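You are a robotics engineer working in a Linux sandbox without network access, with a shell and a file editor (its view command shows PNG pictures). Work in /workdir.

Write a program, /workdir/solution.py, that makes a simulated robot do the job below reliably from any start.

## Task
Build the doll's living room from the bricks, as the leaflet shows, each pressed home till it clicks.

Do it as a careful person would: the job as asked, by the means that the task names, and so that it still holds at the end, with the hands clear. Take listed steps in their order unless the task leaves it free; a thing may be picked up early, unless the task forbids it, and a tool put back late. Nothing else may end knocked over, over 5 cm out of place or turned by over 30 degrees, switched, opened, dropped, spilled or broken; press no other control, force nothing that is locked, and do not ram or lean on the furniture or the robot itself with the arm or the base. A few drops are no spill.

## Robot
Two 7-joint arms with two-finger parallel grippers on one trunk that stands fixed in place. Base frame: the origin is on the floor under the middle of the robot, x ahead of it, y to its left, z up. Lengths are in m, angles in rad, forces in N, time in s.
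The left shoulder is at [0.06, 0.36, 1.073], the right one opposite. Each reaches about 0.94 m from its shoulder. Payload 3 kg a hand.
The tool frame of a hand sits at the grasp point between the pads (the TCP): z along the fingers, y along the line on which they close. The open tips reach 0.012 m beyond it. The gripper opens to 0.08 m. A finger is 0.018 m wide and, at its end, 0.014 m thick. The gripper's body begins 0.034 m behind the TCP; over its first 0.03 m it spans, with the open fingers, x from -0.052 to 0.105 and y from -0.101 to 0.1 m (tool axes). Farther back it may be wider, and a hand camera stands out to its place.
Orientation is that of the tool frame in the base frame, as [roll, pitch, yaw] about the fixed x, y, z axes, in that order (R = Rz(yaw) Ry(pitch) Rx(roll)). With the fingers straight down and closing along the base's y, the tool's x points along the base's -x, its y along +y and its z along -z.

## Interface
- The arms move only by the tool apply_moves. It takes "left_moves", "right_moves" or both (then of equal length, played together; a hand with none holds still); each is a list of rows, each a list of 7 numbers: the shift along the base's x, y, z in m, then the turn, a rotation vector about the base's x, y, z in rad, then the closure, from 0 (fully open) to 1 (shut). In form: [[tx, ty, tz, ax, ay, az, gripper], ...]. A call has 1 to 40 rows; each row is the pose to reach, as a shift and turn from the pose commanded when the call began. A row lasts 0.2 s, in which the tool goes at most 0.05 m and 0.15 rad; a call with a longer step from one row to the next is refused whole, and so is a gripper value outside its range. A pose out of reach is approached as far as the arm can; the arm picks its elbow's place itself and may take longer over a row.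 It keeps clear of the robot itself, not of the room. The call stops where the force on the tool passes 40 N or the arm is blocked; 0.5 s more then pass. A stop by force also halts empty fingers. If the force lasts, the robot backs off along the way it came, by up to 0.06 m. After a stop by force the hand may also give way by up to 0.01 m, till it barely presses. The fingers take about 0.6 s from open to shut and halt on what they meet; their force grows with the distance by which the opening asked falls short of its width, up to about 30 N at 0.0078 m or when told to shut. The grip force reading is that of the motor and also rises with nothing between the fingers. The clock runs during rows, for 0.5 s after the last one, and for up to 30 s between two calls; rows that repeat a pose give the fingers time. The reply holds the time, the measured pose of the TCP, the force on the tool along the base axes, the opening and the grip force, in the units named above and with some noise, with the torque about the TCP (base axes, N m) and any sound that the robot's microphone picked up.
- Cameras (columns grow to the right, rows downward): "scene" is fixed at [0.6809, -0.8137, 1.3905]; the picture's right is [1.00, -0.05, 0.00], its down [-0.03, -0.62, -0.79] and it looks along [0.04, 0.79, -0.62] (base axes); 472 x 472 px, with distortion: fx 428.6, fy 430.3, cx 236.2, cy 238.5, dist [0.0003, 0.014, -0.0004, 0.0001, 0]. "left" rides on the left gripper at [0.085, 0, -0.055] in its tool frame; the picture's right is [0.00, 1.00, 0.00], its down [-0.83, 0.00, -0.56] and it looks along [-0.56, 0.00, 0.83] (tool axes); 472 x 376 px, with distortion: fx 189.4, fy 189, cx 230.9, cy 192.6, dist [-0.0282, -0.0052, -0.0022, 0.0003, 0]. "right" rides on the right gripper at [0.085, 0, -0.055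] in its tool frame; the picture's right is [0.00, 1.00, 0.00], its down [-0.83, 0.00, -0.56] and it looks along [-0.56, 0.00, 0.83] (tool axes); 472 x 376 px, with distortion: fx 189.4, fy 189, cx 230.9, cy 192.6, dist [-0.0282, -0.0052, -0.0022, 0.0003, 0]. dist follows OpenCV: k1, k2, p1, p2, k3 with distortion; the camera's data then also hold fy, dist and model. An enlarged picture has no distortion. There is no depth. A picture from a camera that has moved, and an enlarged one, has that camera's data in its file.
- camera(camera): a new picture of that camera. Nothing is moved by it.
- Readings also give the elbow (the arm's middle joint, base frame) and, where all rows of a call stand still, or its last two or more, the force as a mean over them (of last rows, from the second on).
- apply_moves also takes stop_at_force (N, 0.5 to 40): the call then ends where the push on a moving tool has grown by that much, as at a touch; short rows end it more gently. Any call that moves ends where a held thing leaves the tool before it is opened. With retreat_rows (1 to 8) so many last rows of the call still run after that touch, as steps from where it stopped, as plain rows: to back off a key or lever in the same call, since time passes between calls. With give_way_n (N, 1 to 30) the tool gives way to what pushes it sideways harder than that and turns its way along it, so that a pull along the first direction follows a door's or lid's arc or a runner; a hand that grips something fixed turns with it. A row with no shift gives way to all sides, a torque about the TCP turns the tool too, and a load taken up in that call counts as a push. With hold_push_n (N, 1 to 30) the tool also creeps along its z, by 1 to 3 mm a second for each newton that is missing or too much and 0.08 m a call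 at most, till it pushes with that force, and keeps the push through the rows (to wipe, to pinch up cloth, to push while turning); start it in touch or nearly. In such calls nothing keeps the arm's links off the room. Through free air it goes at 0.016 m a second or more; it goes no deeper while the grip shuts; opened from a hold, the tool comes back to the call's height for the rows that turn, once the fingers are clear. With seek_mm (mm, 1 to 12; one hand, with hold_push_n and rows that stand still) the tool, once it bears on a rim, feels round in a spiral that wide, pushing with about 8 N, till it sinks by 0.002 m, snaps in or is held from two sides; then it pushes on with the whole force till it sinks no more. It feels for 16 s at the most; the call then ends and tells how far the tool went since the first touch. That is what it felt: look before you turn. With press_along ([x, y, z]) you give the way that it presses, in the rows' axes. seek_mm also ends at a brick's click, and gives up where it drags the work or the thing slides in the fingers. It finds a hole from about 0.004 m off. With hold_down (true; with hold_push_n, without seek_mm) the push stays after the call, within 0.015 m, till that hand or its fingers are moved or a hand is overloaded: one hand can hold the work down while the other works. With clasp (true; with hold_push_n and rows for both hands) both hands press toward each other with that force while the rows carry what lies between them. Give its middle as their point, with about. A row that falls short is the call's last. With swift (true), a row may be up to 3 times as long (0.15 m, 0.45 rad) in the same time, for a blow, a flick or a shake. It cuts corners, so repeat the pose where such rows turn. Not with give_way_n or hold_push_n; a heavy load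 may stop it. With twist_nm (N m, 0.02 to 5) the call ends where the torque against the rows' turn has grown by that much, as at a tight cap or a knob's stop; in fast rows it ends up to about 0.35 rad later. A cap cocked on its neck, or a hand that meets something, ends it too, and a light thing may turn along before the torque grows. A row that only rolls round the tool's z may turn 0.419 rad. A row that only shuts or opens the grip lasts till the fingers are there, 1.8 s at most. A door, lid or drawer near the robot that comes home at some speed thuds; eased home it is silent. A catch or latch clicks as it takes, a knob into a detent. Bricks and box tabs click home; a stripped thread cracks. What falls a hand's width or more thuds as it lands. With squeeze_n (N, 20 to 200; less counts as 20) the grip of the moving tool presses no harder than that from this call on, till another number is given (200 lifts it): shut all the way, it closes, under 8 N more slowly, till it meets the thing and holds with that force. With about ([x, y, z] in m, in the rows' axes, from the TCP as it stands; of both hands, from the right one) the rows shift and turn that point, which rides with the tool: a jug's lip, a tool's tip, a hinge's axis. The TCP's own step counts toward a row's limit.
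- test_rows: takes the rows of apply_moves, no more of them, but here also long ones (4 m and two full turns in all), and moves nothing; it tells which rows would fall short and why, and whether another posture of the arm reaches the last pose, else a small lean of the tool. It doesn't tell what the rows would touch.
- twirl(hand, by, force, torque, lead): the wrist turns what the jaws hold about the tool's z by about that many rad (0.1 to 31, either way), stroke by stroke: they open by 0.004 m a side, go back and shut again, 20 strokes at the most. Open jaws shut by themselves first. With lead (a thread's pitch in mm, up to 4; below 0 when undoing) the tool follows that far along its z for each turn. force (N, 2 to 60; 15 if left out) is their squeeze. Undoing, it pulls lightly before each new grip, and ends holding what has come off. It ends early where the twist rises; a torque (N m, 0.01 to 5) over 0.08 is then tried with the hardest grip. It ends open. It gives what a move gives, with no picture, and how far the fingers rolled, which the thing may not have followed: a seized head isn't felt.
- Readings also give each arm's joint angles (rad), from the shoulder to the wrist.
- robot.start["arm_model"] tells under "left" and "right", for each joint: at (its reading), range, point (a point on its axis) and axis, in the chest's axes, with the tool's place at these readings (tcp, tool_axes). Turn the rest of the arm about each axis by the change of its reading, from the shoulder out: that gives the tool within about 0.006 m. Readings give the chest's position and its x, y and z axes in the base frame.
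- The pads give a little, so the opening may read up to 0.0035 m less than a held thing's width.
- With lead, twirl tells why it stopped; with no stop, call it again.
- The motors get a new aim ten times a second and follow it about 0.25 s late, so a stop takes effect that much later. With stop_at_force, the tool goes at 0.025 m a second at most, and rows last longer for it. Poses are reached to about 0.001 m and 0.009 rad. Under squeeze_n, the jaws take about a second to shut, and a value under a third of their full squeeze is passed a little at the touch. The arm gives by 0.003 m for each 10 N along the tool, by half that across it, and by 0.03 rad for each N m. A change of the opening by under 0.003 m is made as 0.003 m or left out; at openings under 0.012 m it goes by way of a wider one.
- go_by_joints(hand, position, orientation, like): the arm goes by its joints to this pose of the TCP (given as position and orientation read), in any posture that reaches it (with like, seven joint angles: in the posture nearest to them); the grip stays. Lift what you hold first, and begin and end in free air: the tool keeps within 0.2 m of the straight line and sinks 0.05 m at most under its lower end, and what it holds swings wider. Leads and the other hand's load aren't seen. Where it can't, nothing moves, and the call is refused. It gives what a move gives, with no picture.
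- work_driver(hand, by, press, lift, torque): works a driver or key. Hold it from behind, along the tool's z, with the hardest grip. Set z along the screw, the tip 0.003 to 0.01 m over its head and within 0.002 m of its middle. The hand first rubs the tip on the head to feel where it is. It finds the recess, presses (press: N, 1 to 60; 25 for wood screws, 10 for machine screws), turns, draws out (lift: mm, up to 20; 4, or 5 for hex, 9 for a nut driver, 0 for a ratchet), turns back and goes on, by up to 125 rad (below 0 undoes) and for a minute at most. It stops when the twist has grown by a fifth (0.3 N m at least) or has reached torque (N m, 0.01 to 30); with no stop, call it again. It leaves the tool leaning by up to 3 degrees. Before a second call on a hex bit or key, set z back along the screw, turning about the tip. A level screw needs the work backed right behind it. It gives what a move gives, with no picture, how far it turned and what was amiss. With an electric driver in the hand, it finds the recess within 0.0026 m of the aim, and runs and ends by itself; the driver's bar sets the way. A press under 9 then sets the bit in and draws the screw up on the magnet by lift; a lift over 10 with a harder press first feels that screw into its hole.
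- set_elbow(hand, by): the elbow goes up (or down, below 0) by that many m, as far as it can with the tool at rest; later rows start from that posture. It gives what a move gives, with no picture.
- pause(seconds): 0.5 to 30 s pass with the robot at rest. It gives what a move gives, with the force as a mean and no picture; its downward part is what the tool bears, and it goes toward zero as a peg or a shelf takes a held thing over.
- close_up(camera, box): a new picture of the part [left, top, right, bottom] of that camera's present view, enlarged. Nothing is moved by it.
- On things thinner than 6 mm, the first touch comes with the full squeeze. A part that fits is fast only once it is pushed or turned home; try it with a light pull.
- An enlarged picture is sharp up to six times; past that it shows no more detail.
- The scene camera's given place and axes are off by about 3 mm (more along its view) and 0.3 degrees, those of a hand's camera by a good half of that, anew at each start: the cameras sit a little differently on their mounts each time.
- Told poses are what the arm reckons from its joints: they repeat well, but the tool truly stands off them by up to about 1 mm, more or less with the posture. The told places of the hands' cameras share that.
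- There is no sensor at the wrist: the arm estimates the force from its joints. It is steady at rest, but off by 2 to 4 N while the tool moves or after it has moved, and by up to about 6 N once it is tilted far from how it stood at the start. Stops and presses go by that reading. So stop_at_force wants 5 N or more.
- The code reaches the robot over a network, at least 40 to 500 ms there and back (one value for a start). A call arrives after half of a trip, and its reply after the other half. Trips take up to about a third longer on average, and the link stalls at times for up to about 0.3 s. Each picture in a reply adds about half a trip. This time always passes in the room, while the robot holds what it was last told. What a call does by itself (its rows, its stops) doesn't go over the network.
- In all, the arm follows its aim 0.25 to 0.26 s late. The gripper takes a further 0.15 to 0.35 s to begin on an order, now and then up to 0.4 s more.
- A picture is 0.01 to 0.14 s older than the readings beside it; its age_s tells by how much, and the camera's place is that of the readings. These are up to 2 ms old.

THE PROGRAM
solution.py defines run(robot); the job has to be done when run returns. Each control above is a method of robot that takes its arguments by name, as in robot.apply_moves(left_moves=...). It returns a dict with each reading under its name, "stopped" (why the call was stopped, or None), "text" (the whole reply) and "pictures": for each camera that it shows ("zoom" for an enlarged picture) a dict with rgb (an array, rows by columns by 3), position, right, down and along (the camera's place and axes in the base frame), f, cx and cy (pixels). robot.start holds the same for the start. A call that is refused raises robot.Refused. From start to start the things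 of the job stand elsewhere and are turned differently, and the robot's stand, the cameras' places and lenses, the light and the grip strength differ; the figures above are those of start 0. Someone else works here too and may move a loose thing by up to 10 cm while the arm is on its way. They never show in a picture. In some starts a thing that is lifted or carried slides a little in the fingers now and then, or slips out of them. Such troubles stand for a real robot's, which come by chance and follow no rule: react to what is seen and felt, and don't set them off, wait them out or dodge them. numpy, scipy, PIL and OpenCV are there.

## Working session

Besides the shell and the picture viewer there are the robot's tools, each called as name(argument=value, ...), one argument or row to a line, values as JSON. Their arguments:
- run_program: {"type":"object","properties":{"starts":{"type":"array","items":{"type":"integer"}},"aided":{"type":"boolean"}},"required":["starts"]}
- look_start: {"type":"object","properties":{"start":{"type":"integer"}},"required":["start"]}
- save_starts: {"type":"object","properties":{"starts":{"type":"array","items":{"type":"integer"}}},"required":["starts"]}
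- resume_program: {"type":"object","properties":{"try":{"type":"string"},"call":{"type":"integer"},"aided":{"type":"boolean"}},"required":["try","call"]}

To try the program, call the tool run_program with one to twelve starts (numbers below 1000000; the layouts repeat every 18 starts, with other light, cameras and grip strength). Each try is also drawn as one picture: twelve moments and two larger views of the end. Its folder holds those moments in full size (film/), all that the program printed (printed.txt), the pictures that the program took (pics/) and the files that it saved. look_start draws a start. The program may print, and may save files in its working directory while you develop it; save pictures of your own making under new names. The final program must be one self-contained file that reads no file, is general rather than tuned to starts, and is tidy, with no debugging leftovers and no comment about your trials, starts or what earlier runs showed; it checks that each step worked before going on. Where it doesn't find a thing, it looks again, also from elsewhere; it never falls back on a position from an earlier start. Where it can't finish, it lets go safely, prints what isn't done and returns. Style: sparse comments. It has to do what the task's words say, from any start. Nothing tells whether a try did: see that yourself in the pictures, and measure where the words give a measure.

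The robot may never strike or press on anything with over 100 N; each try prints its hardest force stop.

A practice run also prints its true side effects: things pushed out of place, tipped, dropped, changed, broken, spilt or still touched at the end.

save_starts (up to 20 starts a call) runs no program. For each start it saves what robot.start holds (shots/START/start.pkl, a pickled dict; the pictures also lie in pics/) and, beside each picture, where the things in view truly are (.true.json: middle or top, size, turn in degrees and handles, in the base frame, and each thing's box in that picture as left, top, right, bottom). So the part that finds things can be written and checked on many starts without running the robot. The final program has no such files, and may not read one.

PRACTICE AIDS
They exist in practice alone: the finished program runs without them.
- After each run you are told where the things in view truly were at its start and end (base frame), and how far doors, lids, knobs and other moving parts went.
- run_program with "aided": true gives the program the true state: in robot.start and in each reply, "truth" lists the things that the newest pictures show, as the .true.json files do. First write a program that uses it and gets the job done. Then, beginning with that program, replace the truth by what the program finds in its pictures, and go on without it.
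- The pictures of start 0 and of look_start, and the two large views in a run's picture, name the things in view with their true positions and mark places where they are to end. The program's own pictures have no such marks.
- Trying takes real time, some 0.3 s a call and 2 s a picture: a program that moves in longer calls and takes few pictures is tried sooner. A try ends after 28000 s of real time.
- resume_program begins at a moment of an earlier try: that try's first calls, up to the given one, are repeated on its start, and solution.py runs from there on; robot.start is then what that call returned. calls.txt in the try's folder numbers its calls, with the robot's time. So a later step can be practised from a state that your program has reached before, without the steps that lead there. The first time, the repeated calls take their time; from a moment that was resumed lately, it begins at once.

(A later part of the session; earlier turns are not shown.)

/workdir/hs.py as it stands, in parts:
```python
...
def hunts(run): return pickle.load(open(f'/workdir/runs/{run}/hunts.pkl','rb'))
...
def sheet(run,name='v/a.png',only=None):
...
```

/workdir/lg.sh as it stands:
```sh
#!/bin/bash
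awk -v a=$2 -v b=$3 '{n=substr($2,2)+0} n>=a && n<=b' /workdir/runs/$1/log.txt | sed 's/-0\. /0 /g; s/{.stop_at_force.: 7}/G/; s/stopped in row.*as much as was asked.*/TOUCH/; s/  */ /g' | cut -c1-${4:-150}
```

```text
truly, at the end (base frame, m): beige base plate middle [0.74, -0.013, 0.751], turned -94.0 degrees; red two-by-three brick middle [0.787, 0.064, 0.783], turned -4.0 degrees; red two-by-three brick middle [0.782, 0.0, 0.764], turned -4.0 degrees; red two-by-three brick middle [0.779, -0.032, 0.764], turned 176.0 degrees; red two-by-three brick middle [0.774, -0.096, 0.783], turned -4.0 degrees; red two-by-three brick middle [0.774, -0.096, 0.764], turned -4.0 degrees; red two-by-three brick middle [0.784, 0.032, 0.764], turned -4.0 degrees; blue two-by-two building tile middle [0.776, 0.032, 0.775], turned -5.0 degrees; white two-by-two building tile middle [0.771, -0.031, 0.775], turned -95.0 degrees; white two-by-two building tile middle [0.774, 0.0, 0.775], turned 176.0 degrees; blue two-by-two building tile middle [0.769, -0.063, 0.775], turned 86.0 degrees; red one-by-four brick middle [0.794, -0.049, 0.783], turned 85.0 degrees; red one-by-four brick middle [0.799, 0.015, 0.783], turned 86.0 degrees; red two-by-three brick middle [0.787, 0.064, 0.764], turned 176.0 degrees; red two-by-three brick middle [0.777, -0.064, 0.764], turned -4.0 degrees; white two-by-two brick middle [0.712, 0.037, 0.764], turned 176.0 degrees
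trying again: injected drop
trying again: injected drop
trying again: injected drop
trying again: the red 1x4 brick is no longer there
trying again: injected drop
trying again: injected drop
trying again: injected drop
trying again: injected drop
trying again: injected drop
trying again: injected drop
trying again: injected drop
the living room is built
clicks 20 pulled [-0.02   0.022  0.   ]
sim 1660 real 3381

start 404: the program ran to its end; ended at 742 s after 341 calls; force stops 0; side effects: none; picture: runs/021_start404/film.png
truly, at the start (base frame, m): beige base plate middle [0.752, 0.013, 0.751], turned -93.0 degrees; red two-by-three brick middle [0.89, 0.373, 0.758], turned -93.0 degrees; red two-by-three brick middle [0.768, 0.376, 0.758], turned 89.0 degrees; red two-by-three brick middle [0.747, -0.157, 0.758], turned 85.0 degrees; red two-by-three brick middle [0.679, -0.343, 0.758], turned 87.0 degrees; red two-by-three brick middle [0.812, -0.161, 0.758], turned -93.0 degrees; red two-by-three brick middle [0.762, 0.3, 0.758], turned -91.0 degrees; blue two-by-two building tile middle [0.828, 0.307, 0.749], turned 85.0 degrees; white two-by-two building tile middle [0.742, -0.227, 0.749], turned -89.0 degrees; white two-by-two building tile middle [0.807, -0.305, 0.749], turned -96.0 degrees; blue two-by-two building tile middle [0.696, 0.202, 0.749], turned 88.0 degrees; red one-by-four brick middle [0.69, 0.281, 0.758], turned 87.0 degrees; red one-by-four brick middle [0.693, 0.375, 0.758], turned 89.0 degrees; red two-by-three brick middle [0.826, 0.376, 0.758], turned 91.0 degrees; red two-by-three brick middle [0.804, -0.235, 0.758], turned -91.0 degrees; white two-by-two brick middle [0.89, 0.305, 0.758], turned 88.0 degrees
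truly, at the end (base frame, m): beige base plate middle [0.691, 0.026, 0.751], turned -95.0 degrees; red two-by-three brick middle [0.89, 0.374, 0.758], turned -93.0 degrees; red two-by-three brick middle [0.734, 0.071, 0.764], turned 175.0 degrees; red two-by-three brick middle [0.727, -0.025, 0.764], turned 175.0 degrees; red two-by-three brick middle [0.679, -0.343, 0.758], turned 87.0 degrees; red two-by-three brick middle [0.724, -0.057, 0.764], turned 176.0 degrees; red two-by-three brick middle [0.737, 0.103, 0.764], turned -5.0 degrees; blue two-by-two building tile middle [0.828, 0.307, 0.749], turned 85.0 degrees; white two-by-two building tile middle [0.724, 0.04, 0.775], turned -95.0 degrees; white two-by-two building tile middle [0.683, -0.072, 0.755], turned 177.0 degrees; blue two-by-two building tile middle [0.696, 0.202, 0.749], turned 88.0 degrees; red one-by-four brick middle [0.69, 0.281, 0.758], turned 87.0 degrees; red one-by-four brick middle [0.693, 0.375, 0.758], turned 89.0 degrees; red two-by-three brick middle [0.732, 0.039, 0.764], turned -5.0 degrees; red two-by-three brick middle [0.729, 0.007, 0.764], turned -5.0 degrees; white two-by-two brick middle [0.89, 0.305, 0.758], turned 88.0 degrees
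trying again: injected drop
trying again: injected drop
trying again: injected drop
trying again: what is in the way can't be gripped
trying again: what is in the way can't be gripped
trying again: what is in the way can't be gripped
trying again: what is in the way can't be gripped
trying again: what is in the way can't be gripped
trying again: what is in the way can't be gripped
trying again: what is in the way can't be gripped
trying again: what is in the way can't be gripped
stopped: what is in the way can't be gripped
not built: the last 13 pieces of the leaflet, from the white tile on
clicks 7 pulled [-0.06   0.008  0.   ]
sim 742 real 1520

start 405: the program ran to its end; ended at 2258 s after 1076 calls; force stops 0; side effects: none; picture: runs/021_start405/film.png
truly, at the start (base frame, m): beige base plate middle [0.76, -0.065, 0.751], turned -92.0 degrees; red two-by-three brick middle [0.889, 0.298, 0.758], turned -91.0 degrees; red two-by-three brick middle [0.767, 0.297, 0.758], turned 91.0 degrees; red two-by-three brick middle [0.758, -0.236, 0.758], turned 87.0 degrees; red two-by-three brick middle [0.696, -0.423, 0.758], turned 88.0 degrees; red two-by-three brick middle [0.824, -0.237, 0.758], turned -92.0 degrees; red two-by-three brick middle [0.762, 0.222, 0.758], turned -90.0 degrees; blue two-by-two building tile middle [0.828, 0.23, 0.749], turned 87.0 degrees; white two-by-two building tile middle [0.756, -0.305, 0.749], turned -87.0 degrees; white two-by-two building tile middle [0.822, -0.382, 0.749], turned -95.0 degrees; blue two-by-two building tile middle [0.698, 0.122, 0.749], turned 89.0 degrees; red one-by-four brick middle [0.69, 0.201, 0.758], turned 89.0 degrees; red one-by-four brick middle [0.691, 0.295,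 0.758], turned 90.0 degrees; red two-by-three brick middle [0.824, 0.299, 0.758], turned 93.0 degrees; red two-by-three brick middle [0.818, -0.312, 0.758], turned -90.0 degrees; white two-by-two brick middle [0.89, 0.23, 0.758], turned 89.0 degrees
truly, at the end (base frame, m): beige base plate middle [0.764, -0.059, 0.751], turned -93.0 degrees; red two-by-three brick middle [0.8, -0.141, 0.783], turned -3.0 degrees; red two-by-three brick middle [0.805, -0.045, 0.764], turned -3.0 degrees; red two-by-three brick middle [0.803, -0.077, 0.764], turned 177.0 degrees; red two-by-three brick middle [0.8, -0.141, 0.764], turned -3.0 degrees; red two-by-three brick middle [0.802, -0.109, 0.764], turned -3.0 degrees; red two-by-three brick middle [0.808, 0.018, 0.764], turned 177.0 degrees; blue two-by-two building tile middle [0.794, -0.109, 0.775], turned 87.0 degrees; white two-by-two building tile middle [0.797, -0.045, 0.775], turned -93.0 degrees; white two-by-two building tile middle [0.795, -0.077, 0.775], turned 87.0 degrees; blue two-by-two building tile middle [0.799, -0.013, 0.775], turned 87.0 degrees; red one-by-four brick middle [0.819, -0.094, 0.783], turned 87.0 degrees; red one-by-four brick middle [0.822, -0.03, 0.783], turned 87.0 degrees; red two-by-three brick middle [0.808, 0.018, 0.783], turned -3.0 degrees; red two-by-three brick middle [0.807, -0.014, 0.764], turned -3.0 degrees; white two-by-two brick middle [0.735, -0.01, 0.764], turned 87.0 degrees
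trying again: injected drop
trying again: injected drop
trying again: injected drop
trying again: injected drop
trying again: injected drop
the living room is built
clicks 20 pulled [ 0.002 -0.     0.   ]
sim 2257 real 4550

start 406: the program ran to its end; ended at 2259 s after 1144 calls; force stops 0; side effects: none; picture: runs/021_start406/film.png
truly, at the start (base frame, m): beige base plate middle [0.747, -0.043, 0.751], turned -90.0 degrees; red two-by-three brick middle [0.865, 0.324, 0.758], turned -90.0 degrees; red two-by-three brick middle [0.743, 0.32, 0.758], turned 93.0 degrees; red two-by-three brick middle [0.75, -0.213, 0.758], turned 88.0 degrees; red two-by-three brick middle [0.693, -0.402, 0.758], turned 90.0 degrees; red two-by-three brick middle [0.815, -0.213, 0.758], turned -90.0 degrees; red two-by-three brick middle [0.741, 0.244, 0.758], turned -88.0 degrees; blue two-by-two building tile middle [0.806, 0.255, 0.749], turned 88.0 degrees; white two-by-two building tile middle [0.75, -0.283, 0.749], turned -86.0 degrees; white two-by-two building tile middle [0.818, -0.357, 0.749], turned -93.0 degrees; blue two-by-two building tile middle [0.68, 0.143, 0.749], turned 91.0 degrees; red one-by-four brick middle [0.67, 0.221, 0.758], turned 91.0 degrees; red one-by-four brick middle [0.668, 0.315, 0.758], turned 92.0 degrees; red two-by-three brick middle [0.801, 0.323, 0.758], turned 95.0 degrees; red two-by-three brick middle [0.812, -0.288, 0.758], turned -88.0 degrees; white two-by-two brick middle [0.868, 0.256, 0.758], turned 91.0 degrees
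truly, at the end (base frame, m): beige base plate middle [0.727, -0.035, 0.751], turned -87.0 degrees; red two-by-three brick middle [0.762, 0.048, 0.783], turned 3.0 degrees; red two-by-three brick middle [0.766, -0.016, 0.764], turned 3.0 degrees; red two-by-three brick middle [0.768, -0.048, 0.764], turned -177.0 degrees; red two-by-three brick middle [0.772, -0.112, 0.783], turned 3.0 degrees; red two-by-three brick middle [0.77, -0.08, 0.764], turned 3.0 degrees; red two-by-three brick middle [0.764, 0.016, 0.764], turned 3.0 degrees; blue two-by-two building tile middle [0.756, 0.015, 0.775], turned 94.0 degrees; white two-by-two building tile middle [0.758, -0.017, 0.775], turned 3.0 degrees; white two-by-two building tile middle [0.76, -0.049, 0.775], turned -177.0 degrees; blue two-by-two building tile middle [0.762, -0.081, 0.775], turned -177.0 degrees; red one-by-four brick middle [0.785, -0.063, 0.783], turned 93.0 degrees; red one-by-four brick middle [0.781, 0.001, 0.783], turned 93.0 degrees; red two-by-three brick middle [0.762, 0.048, 0.764], turned -177.0 degrees; red two-by-three brick middle [0.772, -0.112, 0.764], turned 3.0 degrees; white two-by-two brick middle [0.692, 0.011, 0.764], turned 93.0 degrees
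trying again: injected drop
trying again: the white tile is not seen plainly
trying again: injected drop
trying again: what is in the way can't be gripped
trying again: injected drop
trying again: injected drop
trying again: injected drop
trying again: injected drop
trying again: injected drop
the living room is built
clicks 20 pulled [-0.019  0.002  0.   ]
sim 2259 real 4723

start 407: the program ran to its end; ended at 2447 s after 1204 calls; force stops 0; side effects: none; picture: runs/021_start407/film.png
truly, at the start (base frame, m): beige base plate middle [0.754, 0.053, 0.751], turned -94.0 degrees; red two-by-three brick middle [0.898, 0.411, 0.758], turned -94.0 degrees; red two-by-three brick middle [0.777, 0.415, 0.758], turned 88.0 degrees; red two-by-three brick middle [0.745, -0.117, 0.758], turned 84.0 degrees; red two-by-three brick middle [0.674, -0.302, 0.758], turned 85.0 degrees; red two-by-three brick middle [0.81, -0.122, 0.758], turned -94.0 degrees; red two-by-three brick middle [0.769, 0.34, 0.758], turned -92.0 degrees; blue two-by-two building tile middle [0.834, 0.346, 0.749], turned 84.0 degrees; white two-by-two building tile middle [0.739, -0.187, 0.749], turned -90.0 degrees; white two-by-two building tile middle [0.802, -0.266, 0.749], turned -97.0 degrees; blue two-by-two building tile middle [0.7, 0.243, 0.749], turned 86.0 degrees; red one-by-four brick middle [0.696, 0.322, 0.758], turned 86.0 degrees; red one-by-four brick middle [0.701, 0.416, 0.758], turned 87.0 degrees; red two-by-three brick middle [0.834, 0.414, 0.758], turned 90.0 degrees; red two-by-three brick middle [0.801, -0.196, 0.758], turned -92.0 degrees; white two-by-two brick middle [0.897, 0.342, 0.758], turned 87.0 degrees
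truly, at the end (base frame, m): beige base plate middle [0.749, 0.046, 0.751], turned -95.0 degrees; red two-by-three brick middle [0.796, 0.122, 0.783], turned -5.0 degrees; red two-by-three brick middle [0.796, 0.122, 0.764], turned -5.0 degrees; red two-by-three brick middle [0.787, 0.027, 0.764], turned 175.0 degrees; red two-by-three brick middle [0.784, -0.005, 0.764], turned -5.0 degrees; red two-by-three brick middle [0.781, -0.037, 0.783], turned -5.0 degrees; red two-by-three brick middle [0.793, 0.091, 0.764], turned 175.0 degrees; blue two-by-two building tile middle [0.785, 0.091, 0.775], turned -5.0 degrees; white two-by-two building tile middle [0.782, 0.059, 0.775], turned -95.0 degrees; white two-by-two building tile middle [0.779, 0.028, 0.775], turned 175.0 degrees; blue two-by-two building tile middle [0.776, -0.004, 0.775], turned 85.0 degrees; red one-by-four brick middle [0.807, 0.073, 0.783], turned 85.0 degrees; red one-by-four brick middle [0.801, 0.009, 0.783], turned 85.0 degrees; red two-by-three brick middle [0.79, 0.059, 0.764], turned -5.0 degrees; red two-by-three brick middle [0.781, -0.037, 0.764], turned 175.0 degrees; white two-by-two brick middle [0.721, 0.097, 0.764], turned 85.0 degrees
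trying again: stopped in row 7 (left hand): the held thing left the tool; the commanded pose is now the measured one
trying again: injected drop
trying again: the red 1x4 brick is not seen plainly
trying again: the red 1x4 brick is not seen plainly
trying again: stopped in row 9 (left hand): the held thing left the tool; the commanded pose is now the measured one
trying again: injected drop
trying again: stopped in row 1 (left hand): the held thing left the tool; the commanded pose is now the measured one
trying again: injected drop
trying again: injected drop
trying again: injected drop
trying again: injected drop
trying again: injected drop
the living room is built
clicks 20 pulled [-0.009 -0.006  0.   ]
sim 2447 real 4553

start 408: the program ran to its end; ended at 1118 s after 450 calls; force stops 0; side effects: none; picture: runs/021_start408/film.png
truly, at the start (base frame, m): beige base plate middle [0.746, 0.045, 0.751], turned -92.0 degrees; red two-by-three brick middle [0.88, 0.406, 0.758], turned -92.0 degrees; red two-by-three brick middle [0.758, 0.407, 0.758], turned 90.0 degrees; red two-by-three brick middle [0.743, -0.126, 0.758], turned 86.0 degrees; red two-by-three brick middle [0.677, -0.313, 0.758], turned 87.0 degrees; red two-by-three brick middle [0.808, -0.129, 0.758], turned -92.0 degrees; red two-by-three brick middle [0.753, 0.332, 0.758], turned -91.0 degrees; blue two-by-two building tile middle [0.818, 0.339, 0.749], turned 86.0 degrees; white two-by-two building tile middle [0.739, -0.195, 0.749], turned -88.0 degrees; white two-by-two building tile middle [0.804, -0.273, 0.749], turned -96.0 degrees; blue two-by-two building tile middle [0.687, 0.233, 0.749], turned 88.0 degrees; red one-by-four brick middle [0.681,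 0.311, 0.758], turned 88.0 degrees; red one-by-four brick middle [0.683, 0.405, 0.758], turned 89.0 degrees; red two-by-three brick middle [0.816, 0.408, 0.758], turned 92.0 degrees; red two-by-three brick middle [0.801, -0.203, 0.758], turned -90.0 degrees; white two-by-two brick middle [0.881, 0.338, 0.758], turned 89.0 degrees
truly, at the end (base frame, m): beige base plate middle [0.697, 0.043, 0.751], turned -91.0 degrees; red two-by-three brick middle [0.88, 0.406, 0.758], turned -92.0 degrees; red two-by-three brick middle [0.737, 0.09, 0.764], turned 179.0 degrees; red two-by-three brick middle [0.737, 0.026, 0.764], turned 179.0 degrees; red two-by-three brick middle [0.736, -0.006, 0.764], turned -1.0 degrees; red two-by-three brick middle [0.736, -0.038, 0.764], turned 179.0 degrees; red two-by-three brick middle [0.738, 0.122, 0.764], turned 179.0 degrees; blue two-by-two building tile middle [0.818, 0.339, 0.749], turned 86.0 degrees; white two-by-two building tile middle [0.729, 0.026, 0.775], turned -91.0 degrees; white two-by-two building tile middle [0.729, 0.058, 0.775], turned -91.0 degrees; blue two-by-two building tile middle [0.713, 0.106, 0.777], turned 94.0 degrees; red one-by-four brick middle [0.681, 0.311, 0.758], turned 88.0 degrees; red one-by-four brick middle [0.683, 0.405, 0.758], turned 89.0 degrees; red two-by-three brick middle [0.737, 0.058, 0.764], turned -1.0 degrees; red two-by-three brick middle [0.801, -0.203, 0.758], turned -90.0 degrees; white two-by-two brick middle [0.881, 0.338, 0.758], turned 89.0 degrees
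trying again: injected drop
trying again: injected drop
trying again: injected drop
trying again: injected drop
trying again: the fingers met something on the way
trying again: the fingers met something on the way
trying again: the fingers met something on the way
trying again: what is in the way can't be gripped
trying again: what is in the way can't be gripped
trying again: what is in the way can't be gripped
trying again: the fingers met something on the way
trying again: the fingers met something on the way
stopped: what is in the way can't be gripped
not built: the last 12 pieces of the leaflet, from the blue tile on
clicks 8 pulled [-0.057 -0.002  0.   ]
sim 1118 real 2143

start 409: the program ran to its end; ended at 4121 s after 1783 calls; force stops 0; side effects: dolls on the floor; picture: runs/021_start409/film.png
truly, at the start (base frame, m): beige base plate middle [0.738, -0.033, 0.751], turned -93.0 degrees; red two-by-three brick middle [0.875, 0.328, 0.758], turned -93.0 degrees; red two-by-three brick middle [0.753, 0.33, 0.758], turned 90.0 degrees; red two-by-three brick middle [0.732, -0.203, 0.758], turned 85.0 degrees; red two-by-three brick middle [0.665, -0.389, 0.758], turned 87.0 degrees; red two-by-three brick middle [0.797, -0.206, 0.758], turned -93.0 degrees; red two-by-three brick middle [0.747, 0.254, 0.758], turned -91.0 degrees; blue two-by-two building tile middle [0.812, 0.261, 0.749], turned 85.0 degrees; white two-by-two building tile middle [0.728, -0.273, 0.749], turned -89.0 degrees; white two-by-two building tile middle [0.792, -0.351, 0.749], turned -96.0 degrees; blue two-by-two building tile middle [0.68, 0.156, 0.749], turned 88.0 degrees; red one-by-four brick middle [0.674, 0.235, 0.758], turned 88.0 degrees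; red one-by-four brick middle [0.678, 0.329, 0.758], turned 89.0 degrees; red two-by-three brick middle [0.81, 0.33, 0.758], turned 92.0 degrees; red two-by-three brick middle [0.79, -0.281, 0.758], turned -91.0 degrees; white two-by-two brick middle [0.875, 0.259, 0.758], turned 88.0 degrees
truly, at the end (base frame, m): beige base plate middle [0.702, 0.05, 0.751], turned -94.0 degrees; red two-by-three brick middle [0.736, -0.033, 0.783], turned 176.0 degrees; red two-by-three brick middle [0.745, 0.095, 0.764], turned 176.0 degrees; red two-by-three brick middle [0.74, 0.031, 0.764], turned -4.0 degrees; red two-by-three brick middle [0.747, 0.127, 0.783], turned 176.0 degrees; red two-by-three brick middle [0.738, -0.001, 0.764], turned -4.0 degrees; red two-by-three brick middle [0.747, 0.127, 0.764], turned 176.0 degrees; blue two-by-two building tile middle [0.737, 0.095, 0.775], turned 86.0 degrees; white two-by-two building tile middle [0.735, 0.063, 0.775], turned 176.0 degrees; white two-by-two building tile middle [0.733, 0.031, 0.775], turned -94.0 degrees; blue two-by-two building tile middle [0.73, 0.0, 0.775], turned 86.0 degrees; red one-by-four brick middle [0.755, 0.014, 0.783], turned 86.0 degrees; red one-by-four brick middle [0.76, 0.078, 0.783], turned -94.0 degrees; red two-by-three brick middle [0.743, 0.063, 0.764], turned -4.0 degrees; red two-by-three brick middle [0.736, -0.033, 0.764], turned -4.0 degrees; white two-by-two brick middle [0.669, 0.036, 0.764], turned 86.0 degrees
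trying again: injected drop
trying again: stopped in row 5 (right hand): the held thing left the tool; the commanded pose is now the measured one
trying again: injected drop
trying again: the red 2x3 brick is no longer there
trying again: injected drop
trying again: injected drop
trying again: injected drop
trying again: injected drop
trying again: injected drop
trying again: injected drop
trying again: injected drop
trying again: no red 2x3 brick is to be had
trying again: injected drop
trying again: no white 2x2 brick is to be had
trying again: no white 2x2 brick is to be had
trying again: no white 2x2 brick is to be had
trying again: no white 2x2 brick is to be had
trying again: no white 2x2 brick is to be had
trying again: no white 2x2 brick is to be had
trying again: no white 2x2 brick is to be had
trying again: no white 2x2 brick is to be had
trying again: no white 2x2 brick is to be had
stopped: no white 2x2 brick is to be had
not built: the last 4 pieces of the leaflet, from the white 2x2 brick on
clicks 16 pulled [-0.037  0.083  0.   ]
sim 4121 real 6309

start 410: the program ran to its end; ended at 2474 s after 1216 calls; force stops 0; side effects: none; picture: runs/021_start410/film.png
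truly, at the start (base frame, m): beige base plate middle [0.75, 0.062, 0.751], turned -92.0 degrees; red two-by-three brick middle [0.883, 0.424, 0.758], turned -92.0 degrees; red two-by-three brick middle [0.761, 0.424, 0.758], turned 90.0 degrees; red two-by-three brick middle [0.747, -0.109, 0.758], turned 86.0 degrees; red two-by-three brick middle [0.681, -0.296, 0.758], turned 87.0 degrees; red two-by-three brick middle [0.812, -0.111, 0.758], turned -92.0 degrees; red two-by-three brick middle [0.756, 0.349, 0.758], turned -90.0 degrees; blue two-by-two building tile middle [0.821, 0.357, 0.749], turned 86.0 degrees; white two-by-two building tile middle [0.743, -0.178, 0.749], turned -88.0 degrees; white two-by-two building tile middle [0.808, -0.255, 0.749], turned -95.0 degrees; blue two-by-two building tile middle [0.691, 0.25, 0.749], turned 88.0 degrees; red one-by-four brick middle [0.684, 0.328, 0.758], turned 88.0 degrees; red one-by-four brick middle [0.686, 0.423, 0.758], turned 89.0 degrees; red two-by-three brick middle [0.819, 0.425, 0.758], turned 92.0 degrees; red two-by-three brick middle [0.805, -0.186, 0.758], turned -90.0 degrees; white two-by-two brick middle [0.884, 0.355, 0.758], turned 89.0 degrees
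truly, at the end (base frame, m): beige base plate middle [0.741, 0.059, 0.751], turned -93.0 degrees; red two-by-three brick middle [0.785, 0.137, 0.783], turned -3.0 degrees; red two-by-three brick middle [0.783, 0.105, 0.764], turned 177.0 degrees; red two-by-three brick middle [0.778, 0.009, 0.764], turned -3.0 degrees; red two-by-three brick middle [0.78, 0.041, 0.764], turned 177.0 degrees; red two-by-three brick middle [0.777, -0.023, 0.764], turned 177.0 degrees; red two-by-three brick middle [0.785, 0.137, 0.764], turned -3.0 degrees; blue two-by-two building tile middle [0.775, 0.106, 0.775], turned -3.0 degrees; white two-by-two building tile middle [0.772, 0.042, 0.775], turned -93.0 degrees; white two-by-two building tile middle [0.774, 0.074, 0.775], turned 177.0 degrees; blue two-by-two building tile middle [0.77, 0.01, 0.775], turned 87.0 degrees; red one-by-four brick middle [0.795, 0.024, 0.783], turned 87.0 degrees; red one-by-four brick middle [0.798, 0.088, 0.783], turned 87.0 degrees; red two-by-three brick middle [0.782, 0.073, 0.764], turned -3.0 degrees; red two-by-three brick middle [0.777, -0.023, 0.783], turned 177.0 degrees; white two-by-two brick middle [0.711, 0.109, 0.764], turned 87.0 degrees
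trying again: the red 2x3 brick is no longer there
trying again: injected drop
trying again: injected drop
trying again: injected drop
trying again: the grip on the red 1x4 brick missed
trying again: the grip on the red 1x4 brick missed
trying again: injected drop
trying again: injected drop
trying again: injected drop
trying again: the grip on the white 2x2 brick missed
trying again: injected drop
trying again: injected drop
the living room is built
clicks 20 pulled [-0.001 -0.002  0.   ]
sim 2474 real 4819

start 411: the program ran to its end; ended at 3278 s after 1336 calls; force stops 1, the hardest at 40 N; side effects: none; picture: runs/021_start411/film.png
truly, at the start (base frame, m): beige base plate middle [0.748, -0.067, 0.751], turned -88.0 degrees; red two-by-three brick middle [0.856, 0.303, 0.758], turned -88.0 degrees; red two-by-three brick middle [0.735, 0.295, 0.758], turned 94.0 degrees; red two-by-three brick middle [0.757, -0.238, 0.758], turned 90.0 degrees; red two-by-three brick middle [0.705, -0.428, 0.758], turned 91.0 degrees; red two-by-three brick middle [0.822, -0.236, 0.758], turned -88.0 degrees; red two-by-three brick middle [0.734, 0.22, 0.758], turned -87.0 degrees; blue two-by-two building tile middle [0.799, 0.232, 0.749], turned 90.0 degrees; white two-by-two building tile middle [0.758, -0.307, 0.749], turned -84.0 degrees; white two-by-two building tile middle [0.828, -0.38, 0.749], turned -92.0 degrees; blue two-by-two building tile middle [0.676, 0.116, 0.749], turned 92.0 degrees; red one-by-four brick middle [0.664, 0.194, 0.758], turned 92.0 degrees; red one-by-four brick middle [0.66, 0.288, 0.758], turned 93.0 degrees; red two-by-three brick middle [0.792, 0.3, 0.758], turned 96.0 degrees; red two-by-three brick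 middle [0.821, -0.311, 0.758], turned -86.0 degrees; white two-by-two brick middle [0.862, 0.235, 0.758], turned 93.0 degrees
truly, at the end (base frame, m): beige base plate middle [0.681, -0.012, 0.751], turned -88.0 degrees; red two-by-three brick middle [0.857, 0.303, 0.758], turned -88.0 degrees; red two-by-three brick middle [0.719, 0.069, 0.764], turned -178.0 degrees; red two-by-three brick middle [0.721, -0.027, 0.764], turned -178.0 degrees; red two-by-three brick middle [0.705, -0.428, 0.758], turned 91.0 degrees; red two-by-three brick middle [0.723, -0.091, 0.764], turned 2.0 degrees; red two-by-three brick middle [0.72, 0.037, 0.764], turned 2.0 degrees; blue two-by-two building tile middle [0.714, -0.059, 0.775], turned -178.0 degrees; white two-by-two building tile middle [0.713, 0.004, 0.775], turned -88.0 degrees; white two-by-two building tile middle [0.713, -0.027, 0.775], turned -88.0 degrees; blue two-by-two building tile middle [0.712, 0.036, 0.775], turned -178.0 degrees; red one-by-four brick middle [0.827, -0.275, 0.754], turned 169.0 degrees; red one-by-four brick middle [0.738, -0.043, 0.783], turned 92.0 degrees; red two-by-three brick middle [0.721, 0.005, 0.764], turned 2.0 degrees; red two-by-three brick middle [0.722, -0.059, 0.764], turned 2.0 degrees; white two-by-two brick middle [0.862, 0.235, 0.758], turned 93.0 degrees
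trying again: the base plate has moved
trying again: injected drop
trying again: injected drop
trying again: injected drop
trying again: the red 1x4 brick is not seen plainly
trying again: the red 1x4 brick is not seen plainly
trying again: the red 1x4 brick is not seen plainly
trying again: no red 1x4 brick is to be had
trying again: no red 1x4 brick is to be had
trying again: no red 1x4 brick is to be had
trying again: no red 1x4 brick is to be had
trying again: no red 1x4 brick is to be had
trying again: no red 1x4 brick is to be had
stopped: no red 1x4 brick is to be had
not built: the last 9 pieces of the leaflet, from the red 1x4 brick on
clicks 11 pulled [-0.121  0.059  0.   ]
sim 3278 real 5206
```

```bash
cd /workdir; for r in 400 404 408; do python3 hs.py 021_start$r | tail -1 | sed -E 's/ t [0-9]+//g' | cut -c1-1100; done
cat > t19.py <<'E'
from hs import *
def last(run,n,k=None):
    H=hunts(run); return [h['calls'][-1] for h in H][-n:][:k]
ims=sheet('021_start400',only=last('021_start400',9,2))+sheet('021_start404',only=last('021_start404',9,1))+sheet('021_start408',only=last('021_start408',9,3))
montage(ims,'v/a.png',2,1)
E
python3 t19.py
```

```text
#1134 17 orange 2x6 plate  path | #1145 [696 -57 769 /51 z 21.7 s0.93 w1.05 G(right 17.12 0.009 0.023 68 -0) <<retrieve the grip on the orange 2x6 plate missed #1151>> | #1161 [694 -56 768 /48 z 21.0 s0.91 w1.12 G(right 17.04 0.009 0.023 67 -0) | #1181 [699 -198 762 /90 z 15.0 s0.91 w0.76 G(right 18.25 0.027 0.041 112 -10) | #1197 [687 -214 762 /90 z 15.4 s0.91 w0.76 G(right 18.22 0.011 0.025 128 -0) | #1217 [695 -225 762 /90 z 15.1 s0.90 w0.74 G(right 18.21 0.026 0.040 -98 -0) | #1235 [692 -215 762 /90 z 14.9 s0.95 w0.76 G(right 18.24 0.011 0.025 97 -0) | #1255 [705 -238 763 /90 z 16.2 s0.91 w0.68 G(right 18.28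 0.011 0.025 112 -0) | #1275 [704 -237 763 /90 z 15.7 s0.94 w0.74 G(right 18.20 0.026 0.040 157 -0) | #1292 [710 -243 762 /90 z 15.6 s0.85 w0.62 G(right 18.21 0.026 0.040 202 -0) | #1309 [719 -243 763 /90 z 15.9 s0.87 w0.62 G(right 18.25 0.011 0.025 7 -0) | #1329 [696 -231 761 /90 z 14.5 s0.81 w0.66 G(right 18.26 0.011 0.025 -54 -0) | #1350 [681 -215 761 /90 z 14.4 s0.90 w0.75 G(right 18.23 0.011 0.025 141 -0) | #1370 [721 -240 762 /90 z 15.2 s0.87 w0.73 G(right 18.20 0.026 0.
#256 7 white tile  any | #267 [684 -70 749 /23 z 5.0 s0.93 w1.26 G(None) <<clear_away what is in the way can't be gripped #267>> | #276 [682 -71 751 /20 z 6.3 s0.90 w1.26 G(None) | #285 [684 -70 750 /19 z 5.4 s0.91 w1.26 G(None) | #294 [683 -71 751 /23 z 6.6 s0.92 w1.28 G(None) | #303 [684 -70 749 /18 z 5.0 s0.91 w1.27 G(None) | #312 [683 -71 751 /18 z 6.1 s0.92 w1.26 G(None) | #321 [684 -70 750 /19 z 5.1 s0.91 w1.27 G(None) | #330 [683 -71 750 /15 z 5.5 s0.92 w1.29 G(None) | #339 [684 -70 750 /17 z 5.5 s0.89 w1.26 G(None)
#337 8 blue tile  path | #348 [707 106 774 /14 z 28.3 s0.98 w1.28 G(left 10.58 0.032 0.040 5 22) <<retrieve the fingers met something on the way #352>> | #362 [709 105 774 /14 z 28.2 s0.97 w1.29 G(left 10.53 0.032 0.040 4 22) | #377 [710 104 774 /15 z 28.6 s0.92 w1.30 G(left 11.20 0.032 0.040 4 22) | #392 [710 104 774 /15 z 28.4 s0.94 w1.29 G(None) <<clear_away what is in the way can't be gripped #392>> | #401 [710 105 773 /15 z 27.3 s0.95 w1.28 G(None) | #410 [710 105 774 /15 z 29.0 s0.96 w1.29 G(None) | #419 [710 105 773 /15 z 27.4 s0.97 w1.28 G(left 10.69 0.032 0.040 4 22) | #433 [711 105 774 /14 z 28.4 s0.94 w1.29 G(left 10.67 0.032 0.040 4 22) | #448 [713 104 774 /15 z 28.3 s0.96 w1.28 G(None)
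```

View /workdir/v/a.png

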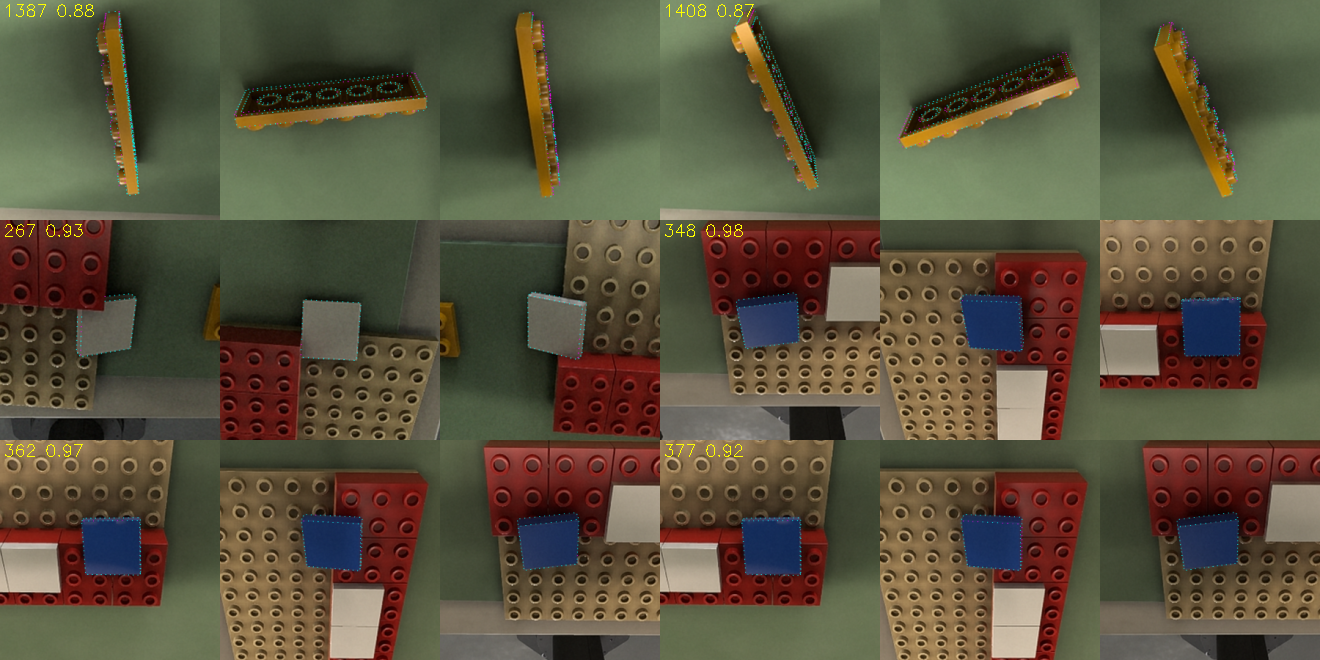

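```bash
cd /workdir && for r in 402 407 410 411; do python3 hs.py 021_start$r | grep "1x4 brick  " | sed -E 's/ t [0-9]+//g' | cut -c1-1500; echo; done;  python3 hs.py 021_start409 | tail -2 | sed -E 's/ t [0-9]+//g' | cut -c1-700; ./lg.sh 021_start408 349 352 150 | grep -v identify
```

```text
#510 10 red 1x4 brick  tilt | #525 [817 249 754 /87 z 6.6 s0.67 w1.10 G(left 10.84 0.064 0.078 -28 -20) | #547 [800 315 747 /0 z -0.2 s0.96 w1.01
#577 11 red 1x4 brick  any | #588 [740 89 754 /90 z 7.2 s0.84 w1.08 G(left 11.49 0.064 0.078 -161 -10) | #609 [806 299 754 /86 z 7.3 s0.83 w1.13 G(left 11.79 0.064 0.078 -161 -10) | #630 [808 303 755 /89 z 7.8 s0.84 w1.14 G(left 12.10 0.064 0.078 -162 -0) | #651 [795 305 755 /91 z 8.0 s0.84 w1.13 G(left 11.58 0.064 0.078 -162 -10) | #672 [796 309 755 /90 z 8.0 s0.83 w1.13 G(left 11.44 0.064 0.078 -162 -10) <<pick the red 1x4 brick is not seen plainly #696>> | #705 [800 314 755 /90 z 7.9 s0.83 w1.14 G(left 11.48 0.064 0.078 -162 -10) | #725 [800 318 755 /90 z 8.0 s0.84 w1.13 G(left 11.50 0.064 0.078 -162 -10) | #746 [812 325 755 /91 z 8.2 s0.88 w1.13 G(left 12.21 0.064 0.078 -162 -0) | #767 [807 319 755 /90 z 8.2 s0.83 w1.14 G(left 12.20 0.064 0.078 -162 -0) | #788 [797 323 755 /90 z 7.6 s0.85 w1.14 G(left 11.43 0.064 0.078 -163 -10) | #821 [802 315 755 /90 z 7.7 s0.83 w1.13 G(left 11.55 0.064 0.078 -163 -10) | #841 [804 318 755 /90 z 7.7 s0.83 w1.14 G(left 11.68 0.064 0.078 -163 -10) | #862 [808 323 755 /90 z 8.1 s0.88 w1.14 G(left 12.18 0.064 0.078 -163 -0) | #883 [798 315 755 /90 z 7.7 s0.85 w1.14 G(left 11.45 0.064 0.078 -164 -10) | #904 [802 320 755 /90 z 8.1 s0.83 w1.13 G(left 11.46 0.064 0.078 -164 -10) | #937 [802 311 755 /90 z 8.0 s0.85 w1.14 G(left 11.49 0.064 0.078 -164 -10) | #957 [802 314 755 /90 z 8.1 s0.85 w1.14 G(left 11.47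 0.064 0.078 -164 -10) | #978 [806 319 755 /90 z 7.8 s0.85 w1.14 G(left 12.15 0.064 0.078 -164 -0) | #999 [793 322 754 /89 z 7.5 s0.84 w1.15

#344 10 red 1x4 brick  tilt | #358 [826 231 751 /89 z 7.6 s0.81 w1.14 G(left 13.17 0.064 0.078 -203 -0) | #378 [820 210 751 /89 z 7.6 s0.82 w1.08 G(left 12.33 0.064 0.078 -135 -0) | #398 [816 207 752 /90 z 7.8 s0.83 w1.09 G(left 12.35 0.064 0.078 -135 -0) | #418 [815 207 751 /89 z 7.6 s0.81 w1.08 G(left 12.32 0.064 0.078 -135 -0) | #438 [812 210 751 /89 z 7.6 s0.81 w1.09 G(left 12.31 0.064 0.078 -135 -0) <<pick the red 1x4 brick is not seen plainly #482>> | #491 [823 206 751 /90 z 7.6 s0.82 w1.11 G(left 12.20 0.064 0.078 -135 -0) | #511 [823 207 751 /89 z 7.7 s0.83 w1.10 G(left 12.09 0.064 0.078 -135 -0) | #531 [820 203 751 /89 z 7.3 s0.83 w1.09 G(left 12.09 0.064 0.078 -135 -0) | #551 [808 360 751 /89 z 7.4 s0.83 w1.09 G(left 11.37 0.064 0.078 -135 -10) | #572 [814 365 751 /87 z 7.2 s0.82 w1.09 G(left 11.21 0.064 0.078 -135 -10) | #605 [806 368 751 /89 z 7.6 s0.82 w1.10 G(left 11.43 0.064 0.078 -135 -10) | #625 [808 369 751 /89 z 7.5 s0.84 w1.11 G(left 11.39 0.064 0.078 -135 -10) | #646 [793 366 751 /89 z 7.5 s0.83 w1.07 G(left 11.37 0.064 0.078 -135 -10) | #667 [791 377 751 /90 z 7.5 s0.84 w1.08 G(left 11.45 0.064 0.078 -135 -10) <<put_down stopped in row 9 (left hand): the held thing left the tool; the commanded pose is now the measured one #675>> | #689 [768 352 743 /0 z -0.3 s0.95 w0.91

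#431 11 red 1x4 brick  any | #442 [810 36 754 /89 z 7.9 s0.81 w1.06 G(left 18.81 0.019 0.033 -33 -10) <<retrieve the grip on the red 1x4 brick missed #451>> | #461 [812 38 754 /89 z 8.0 s0.82 w1.06 G(left 18.73 0.019 0.033 -35 -10) | #480 [814 40 754 /90 z 8.0 s0.82 w1.06 G(left 18.74 0.019 0.033 -35 -10) | #505 [820 222 754 /89 z 7.9 s0.80 w1.15 G(left 11.10 0.064 0.078 -40 -20) | #526 [811 219 746 /0 z 0.2 s0.97 w0.98

#392 10 red 1x4 brick  seat | #403 [756 -34 753 /89 z 7.5 s0.87 w1.07 G(right 14.11 0.064 0.072 197 -0) | #425 [781 -195 753 /89 z 7.4 s0.80 w1.11 G(right 11.37 0.064 0.078 196 -10) | #446 [795 -204 752 /88 z 6.7 s0.80 w1.11 G(right 11.96 0.064 0.078 196 -0) | #467 [798 -209 753 /88 z 8.1 s0.75 w1.11 G(right 14.09 0.064 0.078 43 -0) | #487 [799 -207 750 /73 z 5.1 s0.77 w1.06 G(right 12.77 0.064 0.078 43 -0) <<pick the red 1x4 brick is not seen plainly #533>> | #542 [805 -206 752 /76 z 6.4 s0.76 w1.07 G(right 13.05 0.066 0.074 208 -0) | #563 [812 -205 753 /89 z 7.9 s0.76 w1.11 G(right 13.98 0.066 0.080 205 -0) | #584 [822 -203 752 /79 z 7.2 s0.76 w1.08 G(right 13.25 0.066 0.074 211 -0) | #605 [822 -208 751 /77 z 5.6 s0.74 w1.07 G(right 13.15 0.064 0.078 42 -0) | #625 [813 -204 751 /75 z 5.9 s0.75 w1.07 G(right 12.85 0.064 0.078 43 -0) | #660 [818 -202 751 /90 z 6.1 s0.74 w1.12 G(right 14.31 0.064 0.078 44 -0) | #680 [816 -213 752 /73 z 6.5 s0.75 w1.04 G(right 12.75 0.067 0.075 209 -0) | #700 [827 -205 753 /90 z 7.3 s0.75 w1.11 G(right 15.04 0.066 0.074 202 -0) | #721 [824 -205 752 /90 z 7.2 s0.78 w1.11 G(right 14.41 0.064 0.078 35 -0) | #741 [812 -205 751 /86 z 5.8 s0.72 w1.12 G(right 14.03 0.064 0.078 36 -0) | #779 [820 -232 754 /98 z 8.6 s0.73 w1.01 G(right 12.39 0.064 0.078 -99 -10) | #802 [835 -263 754 /90 z 8.5 s0.83 w1.02 G(right 12.38 0.064 0.078 -100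 -0) | #825 [826 -278 752 /90 z 7.2 s0.83 w1.04 G(right 11.71 0.064 0.078 -100 -10) | #848 [831 -265 754 /90 z 8.7 s0.83 

#680 12 red 2x3 brick  path | #691 [664 -63 773 /38 z 21.6 s0.90 w0.79 G(right 7.66 0.032 0.046 -2 -0) | #714 [815 -164 751 /0 z -0.2 s0.95 w1.10 <<add no red 2x3 brick is to be had #768>> | #778 [931 303 753 /1 z 1.6 s0.96 w1.06 G(left 8.56 0.048 0.062 -189 32) | #798 [837 326 751 /1 z 0.0 s0.99 w1.11
#858 15 white 2x2 brick  path | #869 [597 -75 791 /86 z 39.5 s0.50 w-0.07 | #885 [610 27 790 /81 z 39.3 s0.47 w-0.18 | #894 [605 33 764 /80 z 12.7 s0.41 w-0.15 <<add no white 2x2 brick is to be had #976>> | #986 [671 50 794 /92 z 42.9 s0.57 w-0.24 | #1001 [610 35 786 /81 z 34.8 s0.45 w-0.15 | #1010 [611 -23 791 /80 z 39.6 s0.44 w-0.22 | #1027 [1011 63 771 /36 z 20.0 s0.79 w-0.03 | #1077 [656 51 795 /92 z 44.1 s0.46 w-0.20 | #1092 [610 31 785 /80 z 34.3 s0.51 w-0.15 | #1101 [592 -24 798 /81 z 46.7 s0.43 w-0.17 | #1161 [730 46 800 /91 z 49.2 s0.53 w-0.25 | #1176 [610 39 785 /80 z 34.2 s0.41 w-0.16 | #1185 [611 -20 789 /79 z 37.9 s0.41 w-0.15 | #1202 [1021 44 761 /38 z 10.2 s0.67 w-0.02 | #1252
 715.4 #349 mv l 6 [-13.5 9.5 -34.6] [-0.9 22. 4.5] -> [0.6996, 0.1069, 0.8419] F [1.5, 0.4, 1.2] o 0.0399 0.0 
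 715.4 #350 close_up {'camera': 'left', 'box': [113, 136, 348, 323]} 
 715.4 #350 fit see_shift blue tile [0.39 0.01 0.04 | -0.19 0.07 0.17] 0.99
 715.4 #350 see_shift => [0.4 0. 0. ]
 717.5 #351 mv l 4 [ 0.6 -0.3 -24.2] [0 0. 0.] -> [0.7006, 0.1066, 0.8174] F [2.8, 0.9, 1.4] o 0.0399 0.1 
 720.1 #352 mv l 10 [ -0.4 0 -37.4] [0 0. 0.] -> [0.7008, 0.1064, 0.7885] F [3.2, 2.3, 2.1] o 0.0399 0.1 G ["TOUCH
 720.1 #352 SETBACK in retrieve the fingers met something on the way
 720.1 #352 recover 
```

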